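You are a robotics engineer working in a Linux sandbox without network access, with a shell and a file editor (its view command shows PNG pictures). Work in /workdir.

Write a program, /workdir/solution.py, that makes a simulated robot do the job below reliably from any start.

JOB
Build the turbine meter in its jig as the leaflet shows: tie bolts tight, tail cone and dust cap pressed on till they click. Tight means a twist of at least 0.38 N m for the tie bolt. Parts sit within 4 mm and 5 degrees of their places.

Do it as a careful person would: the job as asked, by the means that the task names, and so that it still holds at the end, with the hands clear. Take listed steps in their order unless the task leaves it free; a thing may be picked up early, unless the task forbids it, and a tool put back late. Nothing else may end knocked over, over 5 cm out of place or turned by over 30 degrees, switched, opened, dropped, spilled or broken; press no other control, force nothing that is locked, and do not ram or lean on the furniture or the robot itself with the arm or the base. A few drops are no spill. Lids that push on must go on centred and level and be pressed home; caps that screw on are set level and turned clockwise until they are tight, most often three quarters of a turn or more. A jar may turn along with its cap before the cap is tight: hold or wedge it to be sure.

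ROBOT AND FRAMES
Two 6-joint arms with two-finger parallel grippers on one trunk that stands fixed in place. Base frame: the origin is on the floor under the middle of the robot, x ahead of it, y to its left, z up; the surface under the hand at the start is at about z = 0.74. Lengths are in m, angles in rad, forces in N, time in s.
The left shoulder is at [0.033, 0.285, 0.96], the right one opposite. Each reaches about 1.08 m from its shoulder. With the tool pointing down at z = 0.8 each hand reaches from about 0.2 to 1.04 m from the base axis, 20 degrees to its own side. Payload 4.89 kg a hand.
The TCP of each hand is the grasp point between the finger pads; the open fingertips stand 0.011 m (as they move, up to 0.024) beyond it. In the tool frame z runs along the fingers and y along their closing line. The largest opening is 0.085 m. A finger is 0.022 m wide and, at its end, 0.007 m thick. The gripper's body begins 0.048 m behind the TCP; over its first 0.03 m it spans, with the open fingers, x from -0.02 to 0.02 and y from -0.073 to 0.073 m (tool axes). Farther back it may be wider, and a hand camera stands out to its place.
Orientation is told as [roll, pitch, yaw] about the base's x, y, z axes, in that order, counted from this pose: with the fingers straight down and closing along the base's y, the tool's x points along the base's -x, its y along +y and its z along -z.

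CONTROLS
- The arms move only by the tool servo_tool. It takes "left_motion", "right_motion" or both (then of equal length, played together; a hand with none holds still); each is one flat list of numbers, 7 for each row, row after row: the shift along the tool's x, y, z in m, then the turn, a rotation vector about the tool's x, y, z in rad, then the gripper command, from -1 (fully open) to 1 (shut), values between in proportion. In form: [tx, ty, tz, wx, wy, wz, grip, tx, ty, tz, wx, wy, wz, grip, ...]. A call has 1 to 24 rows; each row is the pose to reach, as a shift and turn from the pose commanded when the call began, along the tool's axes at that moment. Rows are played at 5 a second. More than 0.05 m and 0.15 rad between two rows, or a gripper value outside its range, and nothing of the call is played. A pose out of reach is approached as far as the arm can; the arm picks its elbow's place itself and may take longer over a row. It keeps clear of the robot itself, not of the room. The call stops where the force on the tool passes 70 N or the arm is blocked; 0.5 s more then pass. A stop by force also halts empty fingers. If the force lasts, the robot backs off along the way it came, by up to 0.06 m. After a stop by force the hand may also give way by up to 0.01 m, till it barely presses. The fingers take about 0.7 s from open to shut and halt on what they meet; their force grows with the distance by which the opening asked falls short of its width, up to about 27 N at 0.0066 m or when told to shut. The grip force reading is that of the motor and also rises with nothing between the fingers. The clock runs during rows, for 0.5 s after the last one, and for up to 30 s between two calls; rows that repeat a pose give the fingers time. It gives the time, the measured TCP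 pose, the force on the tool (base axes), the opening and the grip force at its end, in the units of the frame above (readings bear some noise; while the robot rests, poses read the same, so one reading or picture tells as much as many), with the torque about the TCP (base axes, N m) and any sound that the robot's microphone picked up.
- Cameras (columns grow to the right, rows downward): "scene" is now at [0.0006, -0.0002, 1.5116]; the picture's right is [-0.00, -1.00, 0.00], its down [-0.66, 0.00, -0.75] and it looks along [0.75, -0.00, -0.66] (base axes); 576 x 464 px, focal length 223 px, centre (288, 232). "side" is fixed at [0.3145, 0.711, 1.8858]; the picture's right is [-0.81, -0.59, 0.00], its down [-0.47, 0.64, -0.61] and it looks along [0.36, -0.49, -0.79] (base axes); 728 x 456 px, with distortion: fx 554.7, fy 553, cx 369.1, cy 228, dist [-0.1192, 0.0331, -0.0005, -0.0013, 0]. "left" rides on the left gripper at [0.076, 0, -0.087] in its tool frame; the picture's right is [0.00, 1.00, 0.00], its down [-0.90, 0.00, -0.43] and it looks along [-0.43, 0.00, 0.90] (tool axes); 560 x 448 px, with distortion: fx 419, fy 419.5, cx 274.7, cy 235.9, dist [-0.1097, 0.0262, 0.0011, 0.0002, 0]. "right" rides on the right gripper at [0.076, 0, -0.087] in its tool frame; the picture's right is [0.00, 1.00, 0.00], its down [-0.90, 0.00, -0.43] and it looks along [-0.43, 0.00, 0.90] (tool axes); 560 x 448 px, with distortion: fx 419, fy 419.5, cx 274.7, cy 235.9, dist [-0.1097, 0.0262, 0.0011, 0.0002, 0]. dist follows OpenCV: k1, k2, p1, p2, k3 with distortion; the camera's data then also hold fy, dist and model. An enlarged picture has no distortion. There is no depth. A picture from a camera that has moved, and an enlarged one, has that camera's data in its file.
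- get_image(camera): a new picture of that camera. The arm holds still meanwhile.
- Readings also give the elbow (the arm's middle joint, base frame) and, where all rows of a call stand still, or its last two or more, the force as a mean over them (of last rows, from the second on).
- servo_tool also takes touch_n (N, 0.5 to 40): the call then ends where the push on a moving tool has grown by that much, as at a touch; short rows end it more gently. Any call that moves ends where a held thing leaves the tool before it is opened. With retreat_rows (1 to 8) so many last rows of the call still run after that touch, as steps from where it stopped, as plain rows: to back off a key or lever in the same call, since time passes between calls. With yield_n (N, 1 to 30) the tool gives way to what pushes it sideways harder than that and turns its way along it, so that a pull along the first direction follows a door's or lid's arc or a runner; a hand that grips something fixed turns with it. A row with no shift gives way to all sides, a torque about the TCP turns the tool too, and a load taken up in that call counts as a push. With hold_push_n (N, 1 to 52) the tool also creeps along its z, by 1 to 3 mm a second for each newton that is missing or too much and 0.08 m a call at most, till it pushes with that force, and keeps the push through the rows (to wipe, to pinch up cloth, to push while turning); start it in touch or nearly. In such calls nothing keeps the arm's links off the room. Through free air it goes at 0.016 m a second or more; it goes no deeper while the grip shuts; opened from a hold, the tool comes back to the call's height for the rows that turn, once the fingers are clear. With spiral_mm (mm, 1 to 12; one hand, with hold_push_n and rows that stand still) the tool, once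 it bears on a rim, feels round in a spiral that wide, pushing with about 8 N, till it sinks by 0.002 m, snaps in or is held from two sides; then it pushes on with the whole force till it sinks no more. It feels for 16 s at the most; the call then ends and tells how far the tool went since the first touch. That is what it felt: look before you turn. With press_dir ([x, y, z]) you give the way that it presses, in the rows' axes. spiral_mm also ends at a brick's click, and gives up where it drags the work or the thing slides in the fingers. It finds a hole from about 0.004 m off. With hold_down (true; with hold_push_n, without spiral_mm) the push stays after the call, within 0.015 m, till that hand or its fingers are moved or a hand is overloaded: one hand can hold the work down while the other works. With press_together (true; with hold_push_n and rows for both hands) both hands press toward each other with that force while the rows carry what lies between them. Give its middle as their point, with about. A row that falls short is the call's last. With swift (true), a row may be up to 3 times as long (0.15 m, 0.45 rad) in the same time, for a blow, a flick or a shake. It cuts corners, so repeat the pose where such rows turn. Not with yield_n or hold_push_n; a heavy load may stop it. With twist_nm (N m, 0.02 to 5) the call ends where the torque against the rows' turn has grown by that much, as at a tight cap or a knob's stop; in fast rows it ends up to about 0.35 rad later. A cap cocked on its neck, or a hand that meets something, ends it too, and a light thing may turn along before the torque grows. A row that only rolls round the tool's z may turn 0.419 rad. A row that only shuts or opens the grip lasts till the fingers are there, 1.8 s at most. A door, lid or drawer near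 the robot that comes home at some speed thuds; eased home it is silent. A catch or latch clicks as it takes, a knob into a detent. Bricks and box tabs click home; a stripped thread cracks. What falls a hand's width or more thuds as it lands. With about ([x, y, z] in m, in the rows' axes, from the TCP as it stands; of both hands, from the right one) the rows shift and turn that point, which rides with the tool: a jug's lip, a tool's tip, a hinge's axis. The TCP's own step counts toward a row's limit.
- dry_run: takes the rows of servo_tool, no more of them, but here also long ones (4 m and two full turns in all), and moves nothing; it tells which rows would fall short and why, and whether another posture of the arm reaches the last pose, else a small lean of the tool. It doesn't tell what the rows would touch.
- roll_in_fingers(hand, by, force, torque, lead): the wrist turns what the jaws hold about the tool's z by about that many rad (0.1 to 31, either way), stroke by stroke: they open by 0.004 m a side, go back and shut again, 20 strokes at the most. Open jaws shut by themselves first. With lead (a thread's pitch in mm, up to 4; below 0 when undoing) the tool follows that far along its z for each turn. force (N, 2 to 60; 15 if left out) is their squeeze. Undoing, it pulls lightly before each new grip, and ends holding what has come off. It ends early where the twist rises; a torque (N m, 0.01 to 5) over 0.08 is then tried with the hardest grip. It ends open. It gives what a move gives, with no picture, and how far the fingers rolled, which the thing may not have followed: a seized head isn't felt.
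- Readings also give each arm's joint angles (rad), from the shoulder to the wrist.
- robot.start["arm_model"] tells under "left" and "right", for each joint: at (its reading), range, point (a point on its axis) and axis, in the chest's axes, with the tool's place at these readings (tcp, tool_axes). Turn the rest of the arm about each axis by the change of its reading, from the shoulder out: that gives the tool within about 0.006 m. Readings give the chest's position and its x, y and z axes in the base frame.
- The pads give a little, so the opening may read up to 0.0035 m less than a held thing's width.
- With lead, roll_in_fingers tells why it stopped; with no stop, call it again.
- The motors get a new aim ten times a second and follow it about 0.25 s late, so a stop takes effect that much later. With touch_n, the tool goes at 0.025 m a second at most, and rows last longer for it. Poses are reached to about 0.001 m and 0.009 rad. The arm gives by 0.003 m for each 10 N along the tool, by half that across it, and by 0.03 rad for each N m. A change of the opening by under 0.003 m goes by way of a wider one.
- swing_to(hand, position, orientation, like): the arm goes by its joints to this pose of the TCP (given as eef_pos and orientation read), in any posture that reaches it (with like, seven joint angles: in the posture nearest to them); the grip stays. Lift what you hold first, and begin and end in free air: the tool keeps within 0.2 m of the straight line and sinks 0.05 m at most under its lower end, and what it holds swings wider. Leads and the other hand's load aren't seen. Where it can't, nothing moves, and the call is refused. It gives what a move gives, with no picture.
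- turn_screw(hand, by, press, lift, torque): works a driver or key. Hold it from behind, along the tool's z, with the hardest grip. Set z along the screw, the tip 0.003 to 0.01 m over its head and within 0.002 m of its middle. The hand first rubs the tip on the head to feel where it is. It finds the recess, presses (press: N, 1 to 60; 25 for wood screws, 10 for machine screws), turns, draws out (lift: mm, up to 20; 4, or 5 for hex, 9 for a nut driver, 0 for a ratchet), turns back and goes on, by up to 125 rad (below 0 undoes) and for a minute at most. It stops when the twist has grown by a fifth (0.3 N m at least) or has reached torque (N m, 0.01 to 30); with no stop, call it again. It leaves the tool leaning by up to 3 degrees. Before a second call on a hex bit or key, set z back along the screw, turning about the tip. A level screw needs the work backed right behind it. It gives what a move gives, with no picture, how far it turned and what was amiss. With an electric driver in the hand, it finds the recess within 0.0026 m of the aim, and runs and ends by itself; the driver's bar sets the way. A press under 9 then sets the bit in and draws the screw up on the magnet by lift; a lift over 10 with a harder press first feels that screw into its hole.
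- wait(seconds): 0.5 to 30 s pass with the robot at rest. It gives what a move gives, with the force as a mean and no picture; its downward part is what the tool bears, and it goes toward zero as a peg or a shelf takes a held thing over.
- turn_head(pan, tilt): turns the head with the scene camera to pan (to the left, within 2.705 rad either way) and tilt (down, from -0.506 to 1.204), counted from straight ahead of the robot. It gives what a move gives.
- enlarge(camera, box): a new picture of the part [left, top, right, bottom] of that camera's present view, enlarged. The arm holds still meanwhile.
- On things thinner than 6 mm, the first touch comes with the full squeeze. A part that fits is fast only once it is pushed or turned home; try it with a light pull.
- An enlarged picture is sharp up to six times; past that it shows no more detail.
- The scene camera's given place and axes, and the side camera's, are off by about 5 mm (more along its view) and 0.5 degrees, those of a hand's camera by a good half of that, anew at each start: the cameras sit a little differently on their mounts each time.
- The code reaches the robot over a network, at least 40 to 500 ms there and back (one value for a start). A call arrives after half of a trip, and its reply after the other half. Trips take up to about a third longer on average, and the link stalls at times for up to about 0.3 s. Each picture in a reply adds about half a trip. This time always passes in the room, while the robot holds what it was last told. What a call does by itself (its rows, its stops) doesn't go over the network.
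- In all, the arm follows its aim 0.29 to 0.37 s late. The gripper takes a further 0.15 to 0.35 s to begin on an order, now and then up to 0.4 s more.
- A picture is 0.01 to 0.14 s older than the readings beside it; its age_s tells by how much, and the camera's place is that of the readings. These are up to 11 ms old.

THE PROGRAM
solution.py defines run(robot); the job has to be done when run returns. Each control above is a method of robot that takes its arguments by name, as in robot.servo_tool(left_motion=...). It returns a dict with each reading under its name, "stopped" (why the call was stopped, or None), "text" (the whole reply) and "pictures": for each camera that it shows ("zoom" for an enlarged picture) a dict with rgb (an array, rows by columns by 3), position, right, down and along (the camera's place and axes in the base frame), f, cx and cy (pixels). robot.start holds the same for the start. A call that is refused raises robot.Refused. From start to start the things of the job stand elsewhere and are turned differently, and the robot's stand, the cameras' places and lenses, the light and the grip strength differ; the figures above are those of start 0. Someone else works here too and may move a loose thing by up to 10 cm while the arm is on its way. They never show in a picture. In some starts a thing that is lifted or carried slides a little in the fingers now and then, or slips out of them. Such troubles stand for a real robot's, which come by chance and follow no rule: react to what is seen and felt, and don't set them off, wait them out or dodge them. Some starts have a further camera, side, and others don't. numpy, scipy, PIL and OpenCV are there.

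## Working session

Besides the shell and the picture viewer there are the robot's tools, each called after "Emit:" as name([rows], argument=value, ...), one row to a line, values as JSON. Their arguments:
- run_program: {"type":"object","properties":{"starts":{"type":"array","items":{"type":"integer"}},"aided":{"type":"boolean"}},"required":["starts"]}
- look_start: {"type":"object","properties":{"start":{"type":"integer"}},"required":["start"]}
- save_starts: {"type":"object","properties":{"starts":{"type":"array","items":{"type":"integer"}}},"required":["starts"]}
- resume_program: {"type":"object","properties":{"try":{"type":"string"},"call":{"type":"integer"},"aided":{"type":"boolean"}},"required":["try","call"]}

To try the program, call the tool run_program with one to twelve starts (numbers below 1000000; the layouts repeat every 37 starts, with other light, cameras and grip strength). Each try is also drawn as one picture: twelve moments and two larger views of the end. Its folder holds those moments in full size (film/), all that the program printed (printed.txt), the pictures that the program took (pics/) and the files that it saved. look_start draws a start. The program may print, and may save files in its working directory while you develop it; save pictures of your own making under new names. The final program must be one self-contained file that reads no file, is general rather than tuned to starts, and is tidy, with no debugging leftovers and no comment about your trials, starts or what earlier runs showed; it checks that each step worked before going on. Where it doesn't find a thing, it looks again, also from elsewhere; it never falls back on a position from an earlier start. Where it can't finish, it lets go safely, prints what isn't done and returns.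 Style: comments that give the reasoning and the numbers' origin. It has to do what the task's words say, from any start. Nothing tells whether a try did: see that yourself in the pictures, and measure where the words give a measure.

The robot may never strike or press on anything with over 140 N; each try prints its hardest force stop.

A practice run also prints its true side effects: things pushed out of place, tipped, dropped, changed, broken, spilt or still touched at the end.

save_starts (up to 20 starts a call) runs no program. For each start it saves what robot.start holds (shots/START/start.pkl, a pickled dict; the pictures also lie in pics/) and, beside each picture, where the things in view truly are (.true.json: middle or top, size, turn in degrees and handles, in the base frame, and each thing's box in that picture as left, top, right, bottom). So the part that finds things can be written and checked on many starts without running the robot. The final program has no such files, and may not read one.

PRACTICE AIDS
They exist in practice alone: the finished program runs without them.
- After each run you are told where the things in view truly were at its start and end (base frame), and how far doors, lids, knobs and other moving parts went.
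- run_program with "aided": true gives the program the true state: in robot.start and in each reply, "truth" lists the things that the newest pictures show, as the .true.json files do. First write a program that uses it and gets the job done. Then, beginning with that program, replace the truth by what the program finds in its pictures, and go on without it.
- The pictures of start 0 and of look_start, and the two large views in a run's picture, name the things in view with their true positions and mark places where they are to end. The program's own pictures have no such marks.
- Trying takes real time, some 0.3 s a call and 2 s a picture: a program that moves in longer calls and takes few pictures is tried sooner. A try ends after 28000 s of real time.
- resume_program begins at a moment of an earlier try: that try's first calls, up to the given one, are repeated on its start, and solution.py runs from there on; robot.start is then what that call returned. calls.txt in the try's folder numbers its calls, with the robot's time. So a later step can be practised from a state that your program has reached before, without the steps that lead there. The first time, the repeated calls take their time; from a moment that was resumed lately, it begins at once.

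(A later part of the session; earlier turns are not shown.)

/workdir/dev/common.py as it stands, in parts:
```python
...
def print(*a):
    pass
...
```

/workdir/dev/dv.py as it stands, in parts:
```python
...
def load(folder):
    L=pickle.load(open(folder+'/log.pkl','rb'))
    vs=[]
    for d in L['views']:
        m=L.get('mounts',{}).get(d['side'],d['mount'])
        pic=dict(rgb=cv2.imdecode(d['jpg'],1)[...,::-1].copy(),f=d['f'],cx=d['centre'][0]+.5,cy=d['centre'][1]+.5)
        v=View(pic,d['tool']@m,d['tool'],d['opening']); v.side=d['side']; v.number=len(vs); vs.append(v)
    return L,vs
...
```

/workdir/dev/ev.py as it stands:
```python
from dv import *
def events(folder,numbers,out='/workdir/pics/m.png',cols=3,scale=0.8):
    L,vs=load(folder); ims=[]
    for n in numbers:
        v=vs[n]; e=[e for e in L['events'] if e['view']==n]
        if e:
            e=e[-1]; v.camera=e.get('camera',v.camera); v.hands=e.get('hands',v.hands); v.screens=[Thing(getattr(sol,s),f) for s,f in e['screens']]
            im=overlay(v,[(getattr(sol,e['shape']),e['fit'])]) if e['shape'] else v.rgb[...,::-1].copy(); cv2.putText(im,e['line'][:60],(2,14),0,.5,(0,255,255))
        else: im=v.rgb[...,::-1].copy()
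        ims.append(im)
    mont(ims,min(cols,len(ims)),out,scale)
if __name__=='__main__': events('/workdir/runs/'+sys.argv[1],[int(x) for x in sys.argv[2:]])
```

View /workdir/pics/m.png

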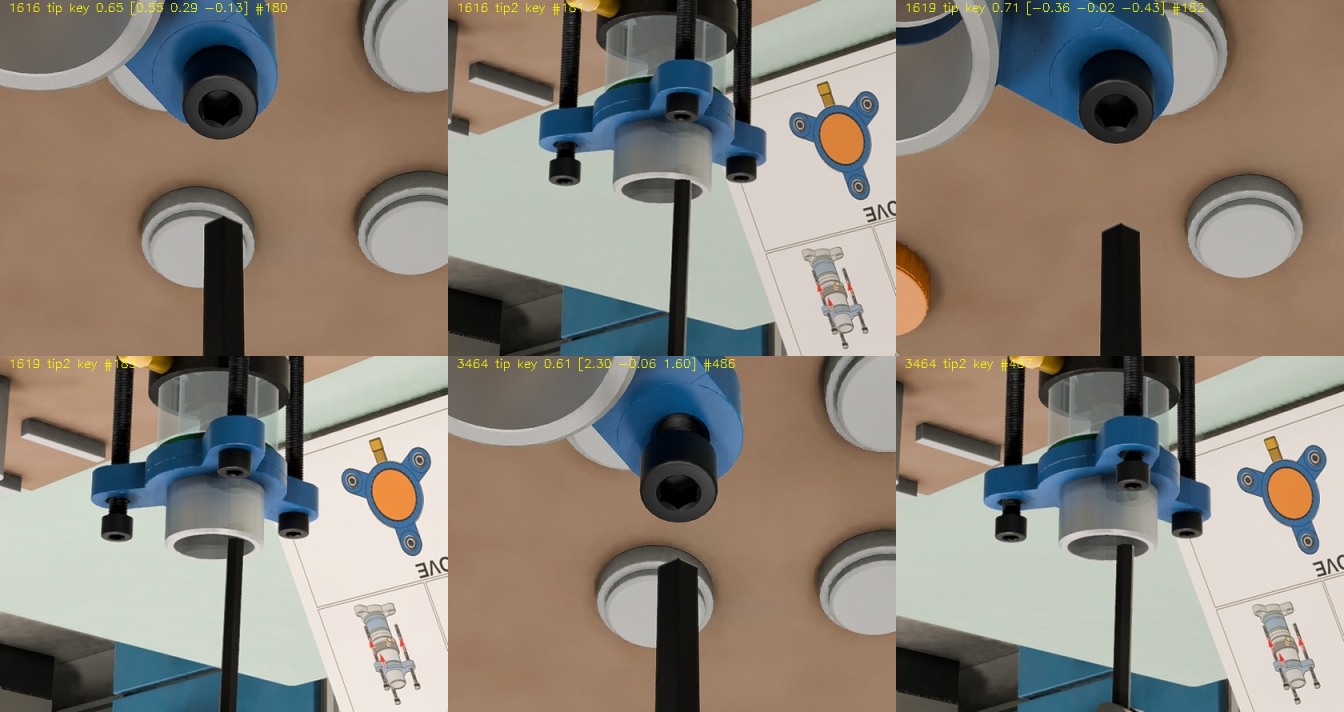

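```bash
cd /workdir && sed -n 1,50p src/e_board.py; sed -n 135,230p src/e_parts.py; cat src/i_job.py; head -30 runs/025_start72/notes.txt
```

```text
# --------------------------------------------------------------------------
# The board. Its frame lies on its top face under the jig's axis, with x toward
# the leaflet. Its fittings keep their places on it.
# --------------------------------------------------------------------------

BOARD_TOP = 0.748  # first guess of the height; the calibration measures it
BOARD_THICKNESS = 8 * MM
BOARD_LOW, BOARD_HIGH = np.array([-0.13, -0.36]), np.array([0.17, 0.36])
PEGS = [(x, y, 0) for y in (0.118, 0.2) for x in (-0.08, 0.002)]
SLEEVES = [(0.05, y, 0) for y in (-0.235, -0.28, -0.325)]
RAILS = [(0.1233, y, 0) for y in (-0.2674, -0.3464)]
GASKET_LEVEL = 9.3 * MM  # on the shoulder of its peg
KEY_PLACE = pose((0.109, -0.2555, 0.013), turn([np.pi / 2, 0, 0]))  # lying across the rails
KEY_YAW = 90 * DEG  # standing in a sleeve at this turn, it can be laid there in one move
# Loose parts are looked for from the bench's front edge to where the arms' reach ends.
FIELD_LOW, FIELD_HIGH = np.array([-0.19, -0.57]), np.array([0.285, 0.57])


def block(low, high, step=3):
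    """A box (mm) as a cloud of points."""
    sides = [np.linspace(a, b, 1 + (b > a) + int((b - a) / step)) for a, b in zip(low, high)]
    return np.stack(np.meshgrid(*sides), -1).reshape(-1, 3) * MM


# The leaflet: a leaning A3 sheet with 5 mm to spare at its sides, from the middle of its foot.
LEAFLET = block((0, -215, 0), (0, 215, 300), 6) @ turn([0, 20 * DEG, 0]).T
# A trolley stands against the bench's right end: its shelf, its corner post and its load.
TROLLEY = np.vstack([block((-400, -585, 0), (35, -585, 100), 8),
                     block((35, -625, 0), (85, -585, 190), 8),
                     block((-600, -850, 100), (20, -690, 370), 25)])
# The board's outline and the lettering on it.
MARKINGS = block((*BOARD_LOW / MM, -8), (*BOARD_HIGH / MM, 0))
MARKINGS = np.vstack([MARKINGS[np.isclose(MARKINGS[:, :2], BOARD_LOW).any(1)
                               | np.isclose(MARKINGS[:, :2], BOARD_HIGH).any(1)],
                      block((152, 220, 0), (164, 330, 0))])


def off_board(points):
    """The level step from the board to each point (board frame); zero on the board."""
    points = np.asarray(points)[..., :2]
    return points - np.clip(points, BOARD_LOW, BOARD_HIGH)


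def rests(shape, place):
    """The ways the shape may rest near this place: on the board, beside it, or across its edge."""
    beyond = np.maximum(BOARD_LOW - place[:2], place[:2] - BOARD_HIGH)
    doubt = 8 * MM
    ways = [pose((*place[:2], 0))] * int(beyond.max() < max(shape.span - shape.radius, doubt))
    ways += [pose((*place[:2], -BOARD_THICKNESS))] * int(beyond.max() > shape.radius - doubt)
            Part("bearing", BEARING, (0.1, -0.06), 16, (0, 7.7), 1.5),
            Part("tail cone", CONE, (0.05, -0.08), 16, (0, 11.5), 2.5)]


def laid_out_parts(board):
    """The parts that begin on the board's fittings."""
    gasket = "gasket", GASKET, (-0.39, -0.37), 50, (0, 4), -1
    bolt = "tie bolt", BOLT, (0.03, -0.03), 13, (130, 138), 131
    key = "hex key", KEY, (0.03, -0.03), 6.8, (0, 82), 61
    parts = []
    for kind, place in ([(gasket, pose(place + UP * GASKET_LEVEL)) for place in PEGS]
                        + [(bolt, pose(place)) for place in SLEEVES] + [(key, KEY_PLACE)]):
        parts.append(Part(*kind))
        parts[-1].frame, parts[-1].propped = board @ place, True
    return parts


# --------------------------------------------------------------------------
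# Finding and measuring parts
# --------------------------------------------------------------------------

def likeliest(view, shape, ways, doubt):
    """Tries each of several poses. Gives the best match and pose."""
    match, frame = best_of(view.slide(shape, way, doubt, whole=False) for way in ways)
    if shape.period and lean_of(frame) < 45 * DEG:
        return best_yaw(view, shape, frame, shape.period)
    return match, frame


def search(part, views, board):
    """Looks all over the field for the part. Gives the merit and pose of the likeliest find."""
    def rated(view, match, frame, most=np.inf):
        place = carry(inverse(board), part.middle(frame))
        inside = (place[:2] > FIELD_LOW).all() and (place[:2] < FIELD_HIGH).all()
        misses = sum(apart(frame, miss) < 0.012 for miss in part.misses)
        flaws = min(3 * part.discord(view, frame), most) + 0.15 * misses
        return inside * match - flaws, frame, place, view

    spots = block((*FIELD_LOW / MM + 20, 0), (*FIELD_HIGH / MM - 20, 0), 65)
    spots[off_board(spots).any(1), 2] = -BOARD_THICKNESS
    # Colour counts little in the first round, in which a thin ring may be met only roughly.
    upright = [rated(view, *view.slide(part.shape, board @ pose(spot), 0.035, whole=False), 0.2)
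               for view in views for spot in spots[view.shows(carry(board, spots))]]
    finds = []
    for _, _, place, view in sorted(upright, key=lambda trial: -trial[0]):
        if len(finds) < 5 and all(np.linalg.norm(place - find[2]) > 0.015 for find in finds):
            ways = [board @ way for way in rests(part.shape, place)]
            finds.append(rated(view, *likeliest(view, part.shape, ways, 0.012)))
    return best_of(finds)[:2]


def strays(views, board):
    """Where the views show what is neither background nor a known thing; the plainest first."""
    cell, rim = 2 * MM, 25 * MM  # the field's rim shows the bench's edge
    plane = carry(board, level_grid(FIELD_LOW + rim, FIELD_HIGH - rim, 0.0, cell))
    cover = np.zeros(plane.shape[:2], np.float32)
    for view in views:
        view.explain(carry(board, MARKINGS))
        # Board and bench are plain, so a median over some 60 mm gives the background.
        image = np.clip(view.image, 0, 255).astype(np.uint8)
        odd = np.linalg.norm(view.image - cv2.medianBlur(image, 101), axis=-1)
        odd = np.clip(odd / 20 - 1, 0, 1) * cv2.erode(view.unexplained, np.ones((7, 7)))
        odd = cv2.remap(odd, view.project(plane).astype(np.float32), None, cv2.INTER_LINEAR)
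        odd *= cv2.erode(view.shows(plane).astype(np.uint8), np.ones((7, 7)))
        cover = np.maximum(cover, cv2.GaussianBlur(odd, (0, 0), 2))
    # Shadows come to 0.35, a thin rod to 0.6.
    count, labels, _, middles = cv2.connectedComponentsWithStats((cover > 0.35).astype(np.uint8))
    order = sorted(range(1, count), key=lambda label: -(cover[labels == label] - 0.35).sum())
    return [plane[round(middles[label, 1]), round(middles[label, 0])] for label in order]


def depths_in(board, cloud):
    """How deep each point lies in the board or the bench; below zero if it is clear of them."""
    points = carry(inverse(board), cloud)
    inside = np.minimum(points[:, :2] - BOARD_LOW, BOARD_HIGH - points[:, :2]).min(1)
    return np.maximum(np.minimum(-points[:, 2], inside), -points[:, 2] - BOARD_THICKNESS)


def surfaced(shape, frame, board):
    """Levers a fitted rod out of the ground. Two views from along it tell its slope poorly."""
    for _ in range(2):
        cloud = carry(frame, shape.cloud)
        depths = depths_in(board, cloud)
        levers = cloud[depths.argmax()] - cloud
        far = np.linalg.norm(levers, axis=1).argmax()
        spin = np.cross(levers[far], UP) / (levers[far] @ levers[far])
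        frame = nudged(frame, np.r_[0, 0, 0, spin * max(depths.max() - 0.5 * MM, 0)], cloud[far])
    return frame


def recognise(part, views, guess, doubt, known, board):
    """Finds the part in two views, in any attitude. Gives the merit and the pose.

    known: the things that are near.
    """
    shape = part.shape


# --------------------------------------------------------------------------
# The job
# --------------------------------------------------------------------------

# The leaflet's order, with the height of each part's foot over the board and how
# far it may drop onto its seat (mm).
STEPS = [("gasket", 14, 6), ("inlet spool", 18, 0), ("flow straightener", 28, 14),
         ("gasket", 48, 6), ("shaft carrier", 52, 0),
         ("bearing", 78, 0), ("rotor", 86, 0), ("bearing", 100, 0), ("tail cone", 108, 0),
         ("gasket", 66, 6), ("clear housing", 70, 0), ("pick-up collar", 80, 0),
         ("gasket", 120, 6), ("outlet flange", 124, 0)]
CAP_STEP = "dust cap", 149, 0
BOLT_START = 13 * MM  # a bolt's foot, resting on the thread in the base
TUBES = BASE, SPOOL, CARRIER, HOUSING, FLANGE


class Job(Tightening):
    def part(self, name):
        """A loose part of this name; if there are several, one whose place is known."""
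        return min((part for part in self.loose if part.name == name),
                   key=lambda part: part.frame is None)

    def fitted(self, *shapes):
        return [thing for thing in self.stack if thing.shape in shapes]

    def fit(self, part, frame, drop, slack=EXACT):
        self.deliver(part, turns(frame, part.shape.period), self.stack, drop, slack)
        self.loose.remove(part)
        self.stack.append(part)

    def stack_up(self, name, height, drop):
        """Fits a part on the meter's axis."""
        part = self.part(name)
        place = (inverse(self.board) @ self.fitted(*TUBES)[-1].frame)[:2, 3]
        # The spigots leave about 1 mm of play, of which 0.4 mm keep the stack from wandering.
        if part.shape in TUBES:
            place -= unit(place) * min(np.linalg.norm(place), 0.4 * MM)
        yaw = np.pi if part.shape is COLLAR else 0  # the leaflet shows its probe at the front
        self.fit(part, self.board @ pose((*place, height * MM), about_z(yaw)), drop * MM)

    def set_bolt(self, angle):
        """Sets a bolt through the flange's lug into the base's."""
        hole = carry(self.board, about_z(angle) @ [BOLT_CIRCLE, 0, BOLT_START])
        lugs = carry(self.fitted(FLANGE)[0].frame,
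                     [about_z(each) @ [BOLT_CIRCLE, 0, 12 * MM] for each in LUG_ANGLES])
        lug = min(lugs, key=lambda each: np.linalg.norm(each - hole))
        self.fit(self.part("tie bolt"), pose(hole, swing(UP, unit(lug - hole))), 3 * MM, GUIDED)

    def tighten_bolts(self):
        self.tighten(self.part("hex key"), self.fitted(BOLT), self.fitted(FLANGE)[0])

    def put_key_back(self):
        self.deliver(self.part("hex key"), [self.board @ KEY_PLACE], self.rails, 2 * MM, ROUGH)

    def steps(self):
        """The whole job, as pairs of what is to be done and a function that does it."""
        def stacking(step):
            return f"fit the {step[0]}", functools.partial(self.stack_up, *step)

        bolts = [("set a tie bolt", functools.partial(self.set_bolt, each)) for each in LUG_ANGLES]
        return [("find the jig", self.find_jig), ("find the parts", self.survey),
                *map(stacking, STEPS), *bolts, ("tighten the tie bolts", self.tighten_bolts),
                stacking(CAP_STEP), ("put the hex key back", self.put_key_back)]

    def withdraw(self):
        """Sets down whatever a hand still holds, and takes both hands clear."""
        lost = [part for part in self.loose if part.frame is None]
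        if lost:
            self.empty_hands(max(lost, key=lambda part: part.shape.height))
        for arm in self.arms:
            self.park(arm)


def run(robot):
    job = Job(robot)
    todo = job.steps()
    try:
        while todo:
            todo[0][1]()
            todo.pop(0)
    except (Stuck, Trouble, robot.Refused) as reason:
        print(f"Stopped: {reason}. Not done: {'; '.join(what for what, _ in todo)}.")
    try:
        job.withdraw()
    except (Trouble, robot.Refused) as reason:
        print(f"The hands are not clear: {reason}.")
    if not todo:
        print("The turbine meter is built.")
    0 STEP find the jig
    7 jig 0.77
   49 calibrated [0.86 0.77 0.83 0.84 0.89 0.85 0.78 0.85] (785.0 -45.1 747.9 l0.0 y0)
   49 STEP find the parts
   65 leaflet (212.5 -5.0 -8.0 l0.0 y-2)
   65 survey outlet flange 0.54 (898.9 314.3 747.9 l0.0 y6)
   65 survey inlet spool 0.61 (729.3 380.0 739.9 l0.0 y0)
   65 survey dust cap 0.71 (890.2 -107.3 747.9 l0.0 y0)
   65 survey rotor 0.69 (687.2 -83.1 747.9 l0.0 y0)
   65 survey clear housing 0.56 (768.9 -269.8 747.9 l0.0 y0)
   65 survey shaft carrier 0.55 (667.1 -2.0 747.9 l0.0 y0)
   65 survey pick-up collar 0.59 (809.7 -483.3 739.9 l0.0 y165)
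   65 survey flow straightener 0.40 (1031.5 209.0 739.9 l0.0 y0)
   65 survey bearing 0.55 (782.0 -195.5 747.9 l0.0 y0)
   65 survey bearing 0.52 (755.3 -332.9 747.9 l0.0 y0)
   65 survey tail cone 0.58 (892.5 148.1 747.9 l0.0 y0)
   65 STEP fit the gasket
   65 plan gasket right 64.00 [0.11 0.04] (704.9 72.9 777.3 l0.0 y30) (785.0 -45.1 782.0 l0.0 y15)
   88 locate gasket 0.94 (704.7 72.9 757.1 l0.5 y0) 0.00 #17
   94 down [-0.83 0.12 -0.43] None
   96 grip 50.20 [-0.30 0.00 0.10] 42.10
  101 hold gasket 0.92 [0.04 -0.01 -0.65] [-1.10 -0.10 0.02] #18
  104 aim [-0.03 -0.05 0.26] None
  107 push 6 [-0.44 0.57 2.46] [-0.20 -0.20 0.60] stopped in row 11 (right hand): the force on the tool changed by as much as was asked
  112 check gasket 1.00 [0.02 0.49 -0.14] 0.11 0.00 #19
  112 STEP fit the inlet spool
  112 plan inlet spool left 64.00 [0.10 0.03] (729.3 380.0 771.0 l0.0 y10) (785.0 -45.1 797.0 l0.0 y-20)
  122 locate inlet spool 0.93 (729.1 379.8 739.9 l0.0 y0) 0.00 #20
  129 down [0.25 0.28 0.18] None
  132 grip 50.20 [-0.70 0.00 1.40] 41.00
```

```bash
cd /workdir/dev && export OMP_NUM_THREADS=1 OPENBLAS_NUM_THREADS=1 && cat > /tmp/v1.py <<'E'
import sys; sys.path.insert(0,'/workdir/dev')
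from ev import *
events('/workdir/runs/025_start52',[68,69,70,73,87,121,171,481,485],cols=3,scale=0.8)
E
python3 /tmp/v1.py; cat ../src/g_hands.py; python3 - <<'E'
import pickle
L=pickle.load(open('/workdir/runs/025_start52/log.pkl','rb'))
for m in L['moves']:
    t=m['text']
    if ('sound' in t or 'click' in t or 'thud' in t or 'heard' in t): print(round(m['clock']), [l for l in t.split('\n') if any(w in l for w in ('sound','click','thud','heard'))])
E
```

```text
# --------------------------------------------------------------------------
# Picking and placing
# --------------------------------------------------------------------------

# Where to aim after each miss: twice as measured, then round that by what the pictures may err.
PROBES = np.array([(0, 0, 0), (0, 0, 0), (1, 0, 0), (-1, 0, 0), (0, 1, 0), (0, -1, 0)]) * 0.7 * MM


class Hands(Planner):
    @property
    def clicks(self):
        return sum(arm.clicks for arm in self.arms)

    def approach(self, part, goal, stances):
        """Plans a grasp and hovers before it, till a look from there bears the plan out."""
        for doubt in np.radians([4, 5, 7, 10]):
            grasp, before = self.plan(part, goal, stances), part.frame
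            if grasp is None:
                raise Awkward(f"no grasp suits the {part.name}")
            note("plan", part.name, grasp.arm.side, grasp.opening / MM, grasp.arm.posture(part.frame @ grasp.hold), part.frame @ grasp.hold, grasp.seat @ grasp.hold)
            hover = part.frame @ shifted(grasp.hold, way_to(part, grasp.hold) * HOVER)
            self.travel(grasp.arm, hover, grasp.opening)
            if not self.locate(grasp.arm, part):
                raise Trouble(f"the {part.name} is not where it was seen")
            if apart(before, part.frame) < 3 * MM and angle_between(before, part.frame) < doubt:
                return grasp
        part.frame, part.haunts = None, [part.frame]
        raise Trouble(f"the looks at the {part.name} don't agree")

    def pick(self, part, goal, stances=None):
        """Grips the part and lifts it. Gives the Grasp as it came out."""
        part.haunts = [part.frame] * part.propped
        grasp = self.approach(part, goal, stances)
        arm, hold, way, frame = grasp.arm, grasp.hold, way_to(part, grasp.hold), part.frame
        part.frame, part.propped, part.haunts = None, False, [frame]

        def back(distance):
            return frame @ shifted(hold, way * distance)

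        # The pause just short of the part takes out the arm's play. Should the part have been
        # moved meanwhile, the fingers stop on it at 5 N.
        tips = (0, 0, tip_reach(part.width))
        stopped = arm.steer(back(part.zone[1] - part.tips + 6 * MM), tips, step=0.005, touch_n=5)
        for _ in range(3):
            stopped = stopped or arm.steer(back(0), tips, step=0.003, touch_n=5)
            miss = np.linalg.norm(carry(arm.tool, tips) - carry(back(0), tips))
            if miss < 1.2 * MM:
                break
        note("down", (inverse(frame) @ arm.tool - hold)[:3, 3] / MM, arm.reply["stopped"])
        if miss > 2.5 * MM:
            part.bumps.append(arm.tool)
        else:
            # Fingers that don't stand right on the board would ride up over a key that lies there.
            if part.shape is KEY and headroom(inverse(self.board) @ arm.tool, part.width) < 2 * MM:
                arm.move(shifted(arm.aim, -UP * 5 * MM), step=0.7 * MM, touch_n=2)
            arm.grip(0)
        note("grip", arm.opening / MM, arm.force, arm.read("grasp_force"))
        if not arm.holds(part.width):
            arm.grip(grasp.opening)
            arm.move(back(HOVER))
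            raise Trouble(f"the fingers didn't get the {part.name}")
        hold = inverse(frame) @ arm.tool
        centring = (part.shape.middle - hold[:3, 3]) @ hold[:3, 1]  # done by the closing fingers
        arm.move(shifted(arm.aim, UP * HOVER), step=0.01)
        self.mind(arm, part)
        return grasp._replace(hold=hold @ pose((0, centring, 0)))

    def mind(self, arm, part):
        if not arm.holds(part.width) or "left the tool" in (arm.reply["stopped"] or ""):
            raise Trouble(f"the {part.name} slipped out of the fingers")

    def measure_hold(self, arm, part, hold, mark):
        """How the part sits in the fingers now; None if the pictures don't tell."""
        shape = part.shape
        middle = part.middle(arm.tool @ inverse(hold))
        view = arm.look(middle, 2 * shape.span + shape.height * (1 + hold[2, 2] / 2) + 0.02)
        guess = view.tool @ inverse(hold)
        if shape in RODS:
            side = self.side_view(arm, middle, 0.135, mark)
            match, frame = fit_held_rod(self.marked(view, mark, 2 * MM), side, part, guess)
            if shape is KEY and match < MATCHED:
                # Taken by its corners, it may roll onto its flats. Which way doesn't show, so
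                # only its axis is taken from such a fit.
                merit, rolled = fit_held_rod(view, side, part, spun(guess, 30 * DEG))
                if merit > MATCHED:
                    match, frame = merit, spun(rolled, -30 * DEG)
            note("hold2", part.name, view=side, shape=shape, fit=frame)
        else:
            match, frame = fit_held(view, shape, guess)
        note("hold", part.name, match, view.tool[:3, :3].T @ (frame[:3, 3] - guess[:3, 3]) / MM, view.tool[:3, :3].T @ turn_vector(frame @ inverse(guess)) / DEG, view=view, shape=shape, fit=frame)
        # Against the light, the black key shows only its contour: under half of its edges.
        least = 0.3 if shape is KEY else PRESENT
        return inverse(unspun(shape, frame, guess)) @ view.tool if match > least else None

    def bring(self, grasp, part, goal):
        """Carries the part to just over the goal, and measures it there. Gives the true Grasp."""
        arm, hold, _, seat = grasp
        height = goal.entry + ABOVE
        for _ in range(4):
            over = shifted(seat, rising(seat) * height) @ hold
            load = carry(inverse(hold), part.shape.cloud) @ np.c_[arm.aim[2, :3], over[2, :3]]
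            self.travel(arm, over, below=max(0.025, -load.min()))
            part.haunts = [seat, part.haunts[-1]]
            self.mind(arm, part)
            true = self.measure_hold(arm, part, hold, goal.mark)
            if true is None:
                height += 15 * MM  # for another background
            elif agree(true, hold, 5 * MM, 3 * DEG):
                return grasp._replace(hold=true, seat=seat)
            else:
                hold, seat = true, self.best_seat(arm, part, true, goal)[1]
                if seat is None:
                    break
        if goal.slack == ROUGH:
            return grasp  # the hold as it was taken will do
        raise Awkward(f"the {part.name} sits badly in the fingers")

    def aim(self, grasp, goal):
        """Steers the part's foot to 3 mm over where it enters, and to within 0.5 mm of the axis."""
        arm, hold, _, seat = grasp
        foot = inverse(hold)[:3, 3]
        for height in np.array([8, 3, 3, 3]) * MM:
            spot = shifted(seat, rising(seat) * (goal.entry + height))
            if arm.steer(spot @ hold, foot, step=0.004, touch_n=8):
                break
            error = carry(arm.tool, foot) - spot[:3, 3]
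            if height < 5 * MM and np.hypot(*error[:2]) < 0.5 * MM:
                break
        note("aim", (carry(arm.tool, foot) - spot[:3, 3]) / MM, arm.reply["stopped"])

    def sink(self, grasp, part, goal, feel):
        """Lowers the part till it bears, and says whether it went home.

        feel: if it stays on a rim, it is to feel round for its way in.
        """
        arm, hold, _, seat = grasp
        clicks = self.clicks

        def height():
            return (arm.tool @ inverse(hold) - seat)[2, 3]

        def push(depth, step, force):
            deep = shifted(seat, -rising(seat) * depth)
            stopped = arm.move(deep @ hold, step=step, touch_n=force)
            note("push", force, (arm.tool @ inverse(hold) - seat)[:3, 3] / MM, arm.force, brief(arm.reply))
            self.mind(arm, part)
            return stopped

        # 2.5 mm too far makes about 4 N, as the arm gives.
        stopped = push(2.5 * MM, max(1.5 * MM, goal.entry / 40), 6)
        if part.shape is BOLT and goal.mark.shape is not SLEEVE:
            # It must come to rest on its thread; beside it, it would sink on by 7 mm.
            return (stopped or push(5.5 * MM, 1 * MM, 3)) and -4 * MM < height() < 5 * MM
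        if part.shape is KEY and goal.slack == ROUGH:  # rolled, its short arm touches down first
            return height() < 2 * ROUGH
        if part.shape in RODS:  # 20 mm inside its sleeve, it slides down the rest of the way
            return height() < max(goal.drop + 1.5 * MM, goal.entry - 20 * MM)
        snaps = part.shape in SNAPS and goal.slack == EXACT
        for spiral in (False, True)[:1 + feel]:
            if spiral and height() > goal.drop + 1.5 * MM and self.clicks == clicks:
                arm.press([arm.aim] * 2, 8, spiral_mm=3)
                note("spiral", height() / MM, arm.force, brief(arm.reply))
                self.mind(arm, part)
            for force in (20, 35) * snaps:
                if self.clicks == clicks and height() < 6 * MM:
                    push(force * 0.6 * MM, 1 * MM, force)
        return self.clicks > clicks if snaps else height() < goal.drop + 1.5 * MM

    def put(self, grasp, part, goal):
        """Puts the held part on the goal, and measures where it has come to rest."""
        # A rod would turn in the fingers if it felt round for its way in, so it gets more tries.
        pecks = 3 if part.shape in RODS else 1
        for attempt, aside in enumerate(np.tile(PROBES, (pecks, 1))):
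            if attempt % pecks == 0:
                grasp = self.bring(grasp, part, goal)
            probe = grasp._replace(hold=shifted(grasp.hold, aside))
            arm, hold, _, seat = probe
            self.aim(probe, goal)
            self.mind(arm, part)
            if self.sink(probe, part, goal, feel=attempt > 0):
                break
            height = goal.entry + (8 * MM if (attempt + 1) % pecks else ABOVE)
            rise = height - (arm.tool @ inverse(hold) - seat)[2, 3]
            arm.move(shifted(arm.aim, rising(seat) * rise), step=0.005)
        else:
            raise Awkward(f"the {part.name} doesn't go home")
        arm.move(shifted(arm.tool, UP * 0.5 * MM))
        arm.grip(part.width + 8 * MM)
        arm.move(shifted(arm.aim, self.way_off(seat, hold)), step=0.012)
        if part.shape in SNAPS and goal.slack == EXACT:  # its click has told that it is home
            part.frame, part.propped = seat, True
        else:
            self.check(arm, part, seat, goal.slack)

    def check(self, arm, part, seat, slack):
        """Enters the part's pose if a picture shows it on the seat."""
        shape = part.shape
        view = self.close_view(arm, part, seat, 0.015)
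        ray = unit(part.middle(seat) - view.eye)
        normal = UP if ray[2] < -0.5 else ray
        frame = view.slide(shape, seat, 0.7 * slack, grain=0.3 * MM, normal=normal)[1]
        if shape.extras:
            frame = best_yaw(view, shape, frame, 30 * DEG, normal=normal)[1]
        # A rod's outline says little about its distance.
        play = (0.5 if shape in RODS else 2) * MM
        match, free = refine([view], shape, frame, [play] * 3 + [0.1] * 3)
        note("check", part.name, match, (part.middle(free) - part.middle(seat)) / MM, np.linalg.norm(np.cross(free[:3, 2], seat[:3, 2])) / DEG, turn_vector(free @ inverse(seat))[2] / DEG, view=view, shape=shape, fit=free)
        # Nor does one picture tell any distance well, so only half of that error counts.
        free = shifted(free, ray * (ray @ (part.middle(seat) - part.middle(free))) / 2)
        # A gasket that hangs on the spigot still matches 0.6, and so does a key that has spun.
        least = {BOLT: PRESENT, KEY: 0.65, GASKET: 0.75}.get(shape, MATCHED)
        if match > least and part.sits([seat], slack, free):
            # Knowing the height and the lean makes the place the more exact.
            part.frame = refine([view], shape, frame, (2 * MM, 2 * MM, *STANDING[2:]))[1]
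            part.propped = True

    # ---- mishaps

    def deliver(self, part, seats, host, drop=0.0, slack=EXACT):
        """Gets the part onto one of the seats, wherever it is or falls on the way."""
        clicks, awkward = self.clicks, False
        for _ in range(12):
            try:
                self.empty_hands(part)
                self.find(part)
                if part.sits(seats, slack) and (part.shape not in SNAPS or self.clicks > clicks):
                    return
                goal = (self.spare_goal(part, seats[0]) if awkward
                        else self.goal(part, seats, host, drop, slack))
                awkward = False
                self.put(self.pick(part, goal), part, goal)
            except Trouble as trouble:
                print(trouble)
                note("TROUBLE", trouble)
                awkward = isinstance(trouble, Awkward) and part.frame is not None
        raise Stuck(f"the {part.name} doesn't get to its place")

    def spare_goal(self, part, seat):
        """A place on its way to seat where the part can be stood up or laid, to be taken afresh."""
        def laying(way):
            return [(part.laid(way, spot, self.nearest(spot).heading(spot) + np.pi), [], ROUGH)
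                    for spot in np.array(spots)[:, :3, 3]]

        spots, to_lie = self.free_spots(part), lean_of(seat) > 45 * DEG
        if part.shape in RODS:
            others = self.things(*self.sleeves)
            empty = [sleeve for sleeve in self.sleeves
                     if all(apart(sleeve.frame, thing.frame) > 5 * MM for thing in others)]
            places = [(turns(each.frame), [each], GUIDED) for each in empty]
            if to_lie:  # the key, which is turned as near to KEY_YAW as it will go
                places = [([spun(each.frame, KEY_YAW + off * DEG)], [each], GUIDED)
                          for off in (0, 45, -45, 90, -90) for each in empty]
        else:
            places = [(turns(spot), [], ROUGH) for spot in spots]
        if lean_of(part.frame) > 45 * DEG:
            places += laying(part.frame)
        elif to_lie:
            places += laying(seat)
        for seats, host, slack in places:
            goal = self.goal(part, seats, host, 5 * MM, slack)
            if self.plan(part, goal):
                return goal
        part.frame, part.haunts = None, [part.frame]
        raise Trouble(f"the {part.name} seems out of reach, and needs another look")

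    def empty_hands(self, part):
        """Opens a shut hand, and first sets down what it still holds."""
        for arm in self.arms:
            if arm.asked == 0:
                arm.rest()
                if arm.opening > 2 * MM:
                    part.haunts = [self.set_down(arm, part)]
                elif all(apart(arm.tool, pose(part.middle(each))) > 0.04 for each in part.haunts):
                    # The arm stopped as the part left it, so that may lie right below.
                    part.haunts = [pose((*arm.tool[:2, 3], self.board[2, 3]))]
                self.park(arm)
                arm.grip(OPEN)

    def set_down(self, arm, part):
        """Lowers the hand's load, just as it is held, onto a free spot. Gives that spot."""
        high = UP * (part.shape.height + 0.02)

        def room(spot):
            tool = pose(spot[:3, 3] + UP * 0.015, arm.aim[:3, :3])
            gap = passage(tool, UP * 0.15, arm.opening + 14 * MM, self.obstacles(spot[:3, 3], part))
            return gap > 3 * MM and self.admits(arm, tool), arm.strain(tool, high) < np.inf, gap

        spot = max(self.free_spots(part, 30), key=room)
        over = pose(spot[:3, 3] + high, arm.aim[:3, :3])
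        self.travel(arm, over, below=part.shape.height)
        arm.move(shifted(over, -UP * headroom(inverse(self.board) @ over, arm.opening)),
                 step=0.003, touch_n=4)
        arm.grip(arm.opening + 14 * MM)
        arm.move(shifted(arm.aim, UP * HOVER), step=0.012)
        return spot
392 ['heard: snap']
2198 ['heard: thud']
2297 ['heard: thud']
```

View /workdir/pics/m.png

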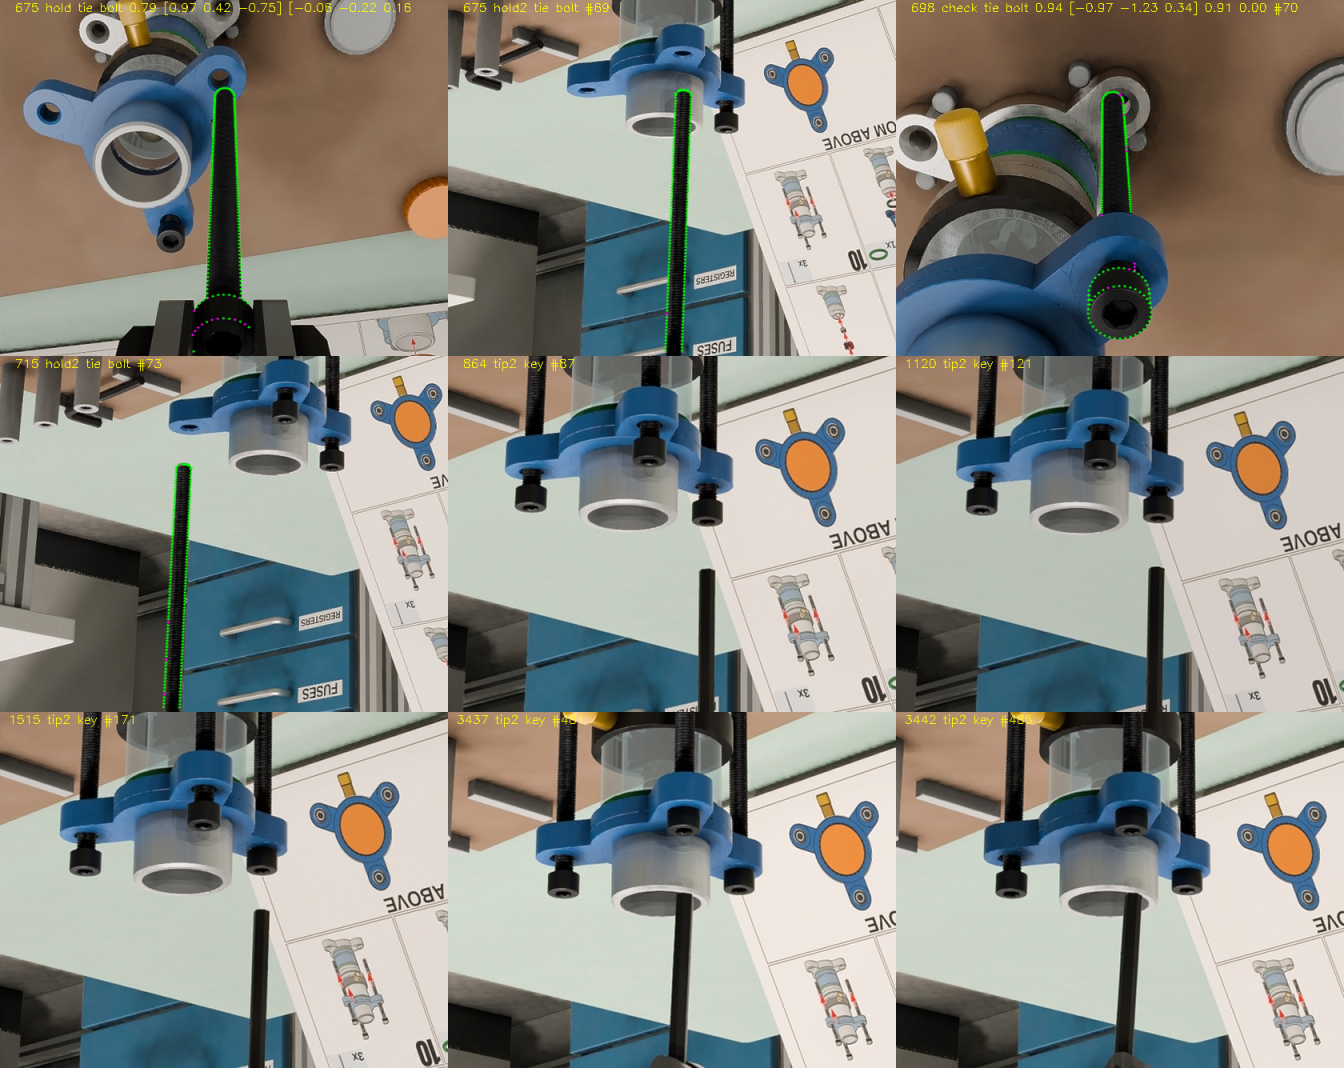

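```bash
cd /workdir && cp -r src dev/src_025 && sed -n 1,125p src/e_parts.py; grep -n "rectify(" src/*.py; grep -n "12 \* MM" src/h_key.py src/i_job.py; grep -n "LUG" src/b_shapes.py; cat dev/pl.py | head -60; cat dev/sv.py; sed -n '/def look/,/^$/p' src/d_hand.py
```

```text
# Points in the end of a finger, from the middle of its pad's edge.
FINGERTIP = np.vstack([block((-11, 0, -15), (11, 7, 0)), block((-11, 14, -6), (11, 14, -6))])


def headroom(tool, opening):
    """How far the hand may sink from this pose (board frame).

    The fingertips keep 1.2 mm over the board or the bench, the rest of the hand 8 mm.
    """
    tips = FINGERTIP + (0, opening / 2, tip_reach(opening))
    tips = carry(tool, np.vstack([tips, tips * (1, -1, 1)]))
    floor = -BOARD_THICKNESS * (np.linalg.norm(off_board(tips), axis=1) > 1.5 * MM)
    body = (hand_boxes(opening)[4:] * tool[2, :3]).min(1).sum(1).min() + tool[2, 3]
    return min((tips[:, 2] - floor).min() - 1.2 * MM, body - 8 * MM)


# --------------------------------------------------------------------------
# The parts
# --------------------------------------------------------------------------

class Thing:
    """A shape and its pose in the room; None while that isn't known."""

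    def __init__(self, shape, frame=None):
        self.shape, self.frame = shape, frame

    @property
    def cloud(self):
        return carry(self.frame, self.shape.cloud)

    def middle(self, frame=None):
        return carry(self.frame if frame is None else frame, self.shape.middle)


class Part(Thing):
    """A thing to be picked up.

    tint: its usual colour, as View.tint gives it.
    width: the diameter at which it is gripped; zone: between which heights over its foot it
    has that diameter; tips: how high the fingertips should be (all in mm).
    """

    def __init__(self, name, shape, tint, width, zone, tips):
        super().__init__(shape)
        self.name, self.tint = name, np.array(tint)
        self.width, self.zone, self.tips = width * MM, np.array(zone) * MM, tips * MM
        self.propped = False  # its height and lean are known, whatever it rests on
        self.haunts = []  # the poses to look at first, should it get lost
        self.misses = []  # places where a close look didn't find it
        self.bumps = []  # the tool's poses where it met something on its way to the part

    def grasp(self, yaw, pitch, aside=None):
        """The tool's pose in the part's frame. aside: how far from the pads' middle they touch.

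        Tipped pads take it near their leading corner. Fingers that lie square to its axis
        go 6 mm past that, at the zone's middle; from below, they take the zone's other end.
        """
        axes, over = tool_axes(yaw, pitch), np.clip(abs(pitch) / (60 * DEG) - 1, 0, 1)
        contact = [aside or 5 * MM * np.clip(np.sin(2 * pitch) / 0.53, -1, 1), 0,
                   tip_reach(self.width) - 12 * MM * min(over, 1 - over)]
        height = self.tips + over * (self.zone.sum() - 2 * self.tips)
        return pose(UP * height - axes @ contact, axes)

    def bite(self, hold):
        """Over what length the pads bear on the part."""
        heights = np.arange(*self.zone, 0.2 * MM)
        x, _, z = carry(inverse(hold), heights[:, None] * UP).T
        return 0.2 * MM * ((abs(x) < 11 * MM) & (z < tip_reach(self.width))).sum()

    def stances(self):
        """The grasps worth trying as it stands or lies now, each with its cost."""
        if lean_of(self.frame) < 45 * DEG and self.shape is not KEY:
            # Taken with the pads' edges, it may stand right next to something.
            return [((pitch / 20) ** 2 + 2 * bool(aside), self.grasp(yaw * DEG, pitch * DEG, aside))
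                    for yaw in range(0, 360, 5) for pitch in range(-32, 57, 8)
                    for aside in (None, -6 * MM, 6 * MM)]
        # In a slanting grasp the hand can stand the part up or lay it down. The fingers close
        # along a line that is level both ways: for the key, that of its short arm. Rolling the
        # hand a little from there gains reach.
        yaw = np.pi / 2 if self.shape is KEY else np.arctan2(self.frame[2, 1], self.frame[2, 0])
        rolls = [(abs(roll) / 6, flip + roll) for flip in (0, 180) for roll in range(-20, 21, 10)]
        if lean_of(self.frame) > 160 * DEG:
            rolls = [(0, roll) for roll in range(0, 360, 30)]
        return [(cost + abs(pitch - 60) / 20 + abs(shift) / 20,
                 shifted(self.grasp(yaw + roll * DEG, sign * pitch * DEG), UP * shift * MM))
                for cost, roll in rolls for shift in (0, -4, 2, 4, -8, -12) for sign in (-1, 1)
                for pitch in (38, 45, 50, 55, 60, 75, 90, 105, 120, 135, 145)]

    def laid(self, like, spot, heading):
        """Its poses lying like this at the spot, with its top within 40 degrees of the heading."""
        ways = [like]
        if lean_of(like) > 135 * DEG:
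            ways = turns(pose(axes=ALONG_X), self.shape.period)
        ways = [about_z(heading + yaw * DEG - np.arctan2(way[1, 2], way[0, 2])) @ way[:3, :3]
                for way in ways for yaw in range(-40, 41, 20)]
        return [pose(spot - axes @ self.shape.middle * [1, 1, 0]
                     - UP * (self.shape.cloud @ axes[2]).min(), axes) for axes in ways]

    def sits(self, seats, slack, frame=None):
        """Whether it is within slack of a seat, and turned from it by 5 degrees for each 4 mm."""
        frame = self.frame if frame is None else frame
        # Nothing but the hand sets the collar's turn, so 2 degrees are kept for the fit's error.
        angle = slack / (46 * MM) - 2 * DEG * (self.shape is COLLAR)
        return any(np.linalg.norm(self.middle(frame) - self.middle(seat)) < slack
                   and (angle_between(frame, seat) if self.shape.period
                        else np.linalg.norm(frame[:3, 2] - seat[:3, 2])) < angle
                   for seat in seats)

    def discord(self, view, frame):
        """Zero if the picture has the part's colour at this pose, more as it differs."""
        points = carry(frame, self.shape.body[0].cloud[::3])
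        points = points[view.shows(points)]
        if len(points) < 5:
            return 1.0
        # In deep shade a weak colour reads as none at all, hence the limit.
        tint = np.clip(np.median(view.tint(view.project(points)[None])[0], 0), -1.1, 1.1)
        # Light and camera may halve or double the saturation, and add a cast of about 0.1.
        expected = self.tint * np.clip(tint @ self.tint / (self.tint @ self.tint), 0.55, 2)
        return max(np.linalg.norm(tint - expected) - 0.1 - 0.2 * np.linalg.norm(expected), 0.0)


def scattered_parts():
    """The biggest and most colourful come first: once found, they can't be taken for others."""
src/c_vision.py:237:def rectify(view, shape, frame, doubt):
src/f_bench.py:298:        rectify(view, mark.shape, mark.frame, doubt)
src/h_key.py:151:        seen = [rectify(view, BOLT_HEAD, head, 1 * MM) for view in (own, side)][0]
src/h_key.py:197:            ending = (drive.head - flange.frame)[2, 3] < 12 * MM + BOLT_HEAD.height + 2 * MM
src/i_job.py:47:                     [about_z(each) @ [BOLT_CIRCLE, 0, 12 * MM] for each in LUG_ANGLES])
137:    for angle in LUG_ANGLES:
176:LUG_ANGLES = np.array([0, 120, -120]) * DEG
218:                           for angle in LUG_ANGLES for y in (-14.5, 14.5)])
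from rnd import *
def job_sv(s):
    B,Lf,F=pickle.load(open('sv%d.pkl'%s,'rb')); r=R(); r.start=START; j=Job(r); j.board=B; j.leaflet=Lf
    j.workers=[a for a in j.arms if np.hypot(*(j.board[:3,3]-a.shoulder)[:2])<1.05]; j.furnish()
    for p,f in zip(j.loose,F): p.frame=f
    return j
if __name__=='__main__':
    for s in map(int,sys.argv[1:]):
        j=job_sv(s); t0=time.time(); plan=j.plan
        def p(part,goal,st=None):
            g=plan(part,goal,st)
            if g: print('  ',tell(part,g),show(inverse(j.board)@part.frame),'->',(inverse(j.board)@g.seat)[:3,3]*1000)
            return g
        j.plan=p
        print(s,'|'.join(play(j,j.steps()[2:])),'%.0fs'%(time.time()-t0))
"""Replays the first survey of logged runs, and stores the layouts."""
from rnd import *
def surveyed(f):
    L=pickle.load(open(f+'/log.pkl','rb')); vs=[]
    for d in L['views'][:17]:
        m=L['mounts'][d['side']]; rgb=cv2.imdecode(d['jpg'] if 'jpg' in d else d['png'],1)[...,::-1].copy() if 'rgb' not in d else d['rgb']
        vs.append(View(dict(rgb=rgb,f=d['f'],cx=d['centre'][0]+.5,cy=d['centre'][1]+.5),d['tool']@m,d['tool'],d['opening']))
    V=[v for v in vs if v.eye[2]>1.2][:8]
    r=R(); r.start=START; j=Job(r); j.board=L['board']; j.workers=[a for a in j.arms if np.hypot(*(j.board[:3,3]-a.shoulder)[:2])<1.05]; j.furnish()
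    j.sight=lambda *a:True
    for a in j.arms: a.look=lambda *a:V.pop(0)
    notes=[]; sol.note=lambda *a,**k:notes.append(a)
    j.survey(); return j,notes
if __name__=='__main__':
    for f in sys.argv[1:]:
        s=int(f.split('start')[1]); t0=time.time(); j,notes=surveyed('/workdir/runs/'+f); out=[]
        for n in notes:
            if n[0]!='survey': continue
            T=[t['centre'] for t in truth(s) if n[1] in t['name']]
            e=min([np.hypot(*(n[3][:2,3]-c[:2])) for c in T],default=0)
            out.append('%s %.2f%s'%(n[1][-5:],n[2],' ERR%.0f'%(e*1000) if e>0.014 else ''))
        print(s,', '.join(out),'%.0fs'%(time.time()-t0),flush=True)
        pickle.dump((j.board,j.leaflet,[p.frame for p in j.loose]),open('sv%d.pkl'%(s%37),'wb'))
    def look(self, point=None, size=None, box=(0, 0, 560, 448)):
        """An enlarged picture: of box, or of a patch of this size around point."""
        if point is not None:
            lens = self.lens
            local = carry(inverse(self.tool @ self.mount), point)
            local[2] = max(local[2], 0.05)
            pixel = cv2.projectPoints(local, np.zeros(3), np.zeros(3), np.eye(3),
                                      np.array(lens["dist"], float))[0].ravel()
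            whole = np.array(lens["rgb"].shape[1::-1])
            # Six times is the most that adds detail.
            half = whole / 2 * np.clip(size * lens["f"] / local[2] / whole[1], 1 / 6, 1)
            middle = np.clip(pixel * lens["f"] + [lens["cx"], lens["cy"]], half, whole - half)
            box = (*(middle - half), *(middle + half))
        picture = self.robot.enlarge(camera=self.side, box=[float(x) for x in box])
        picture = picture["pictures"]["zoom"]
        # The TCP's reading has the truer place. The picture's own axes are a second
        # reading of the orientation, so the two are averaged.
        tool = self.tool
        second = (given_camera(picture) @ inverse(CAMERA_MOUNT))[:3, :3]
        tool = pose(tool[:3, 3], turn(turn_vector(second @ tool[:3, :3].T) / 2) @ tool[:3, :3])
        return View(picture, tool @ self.mount, tool, self.opening)
```

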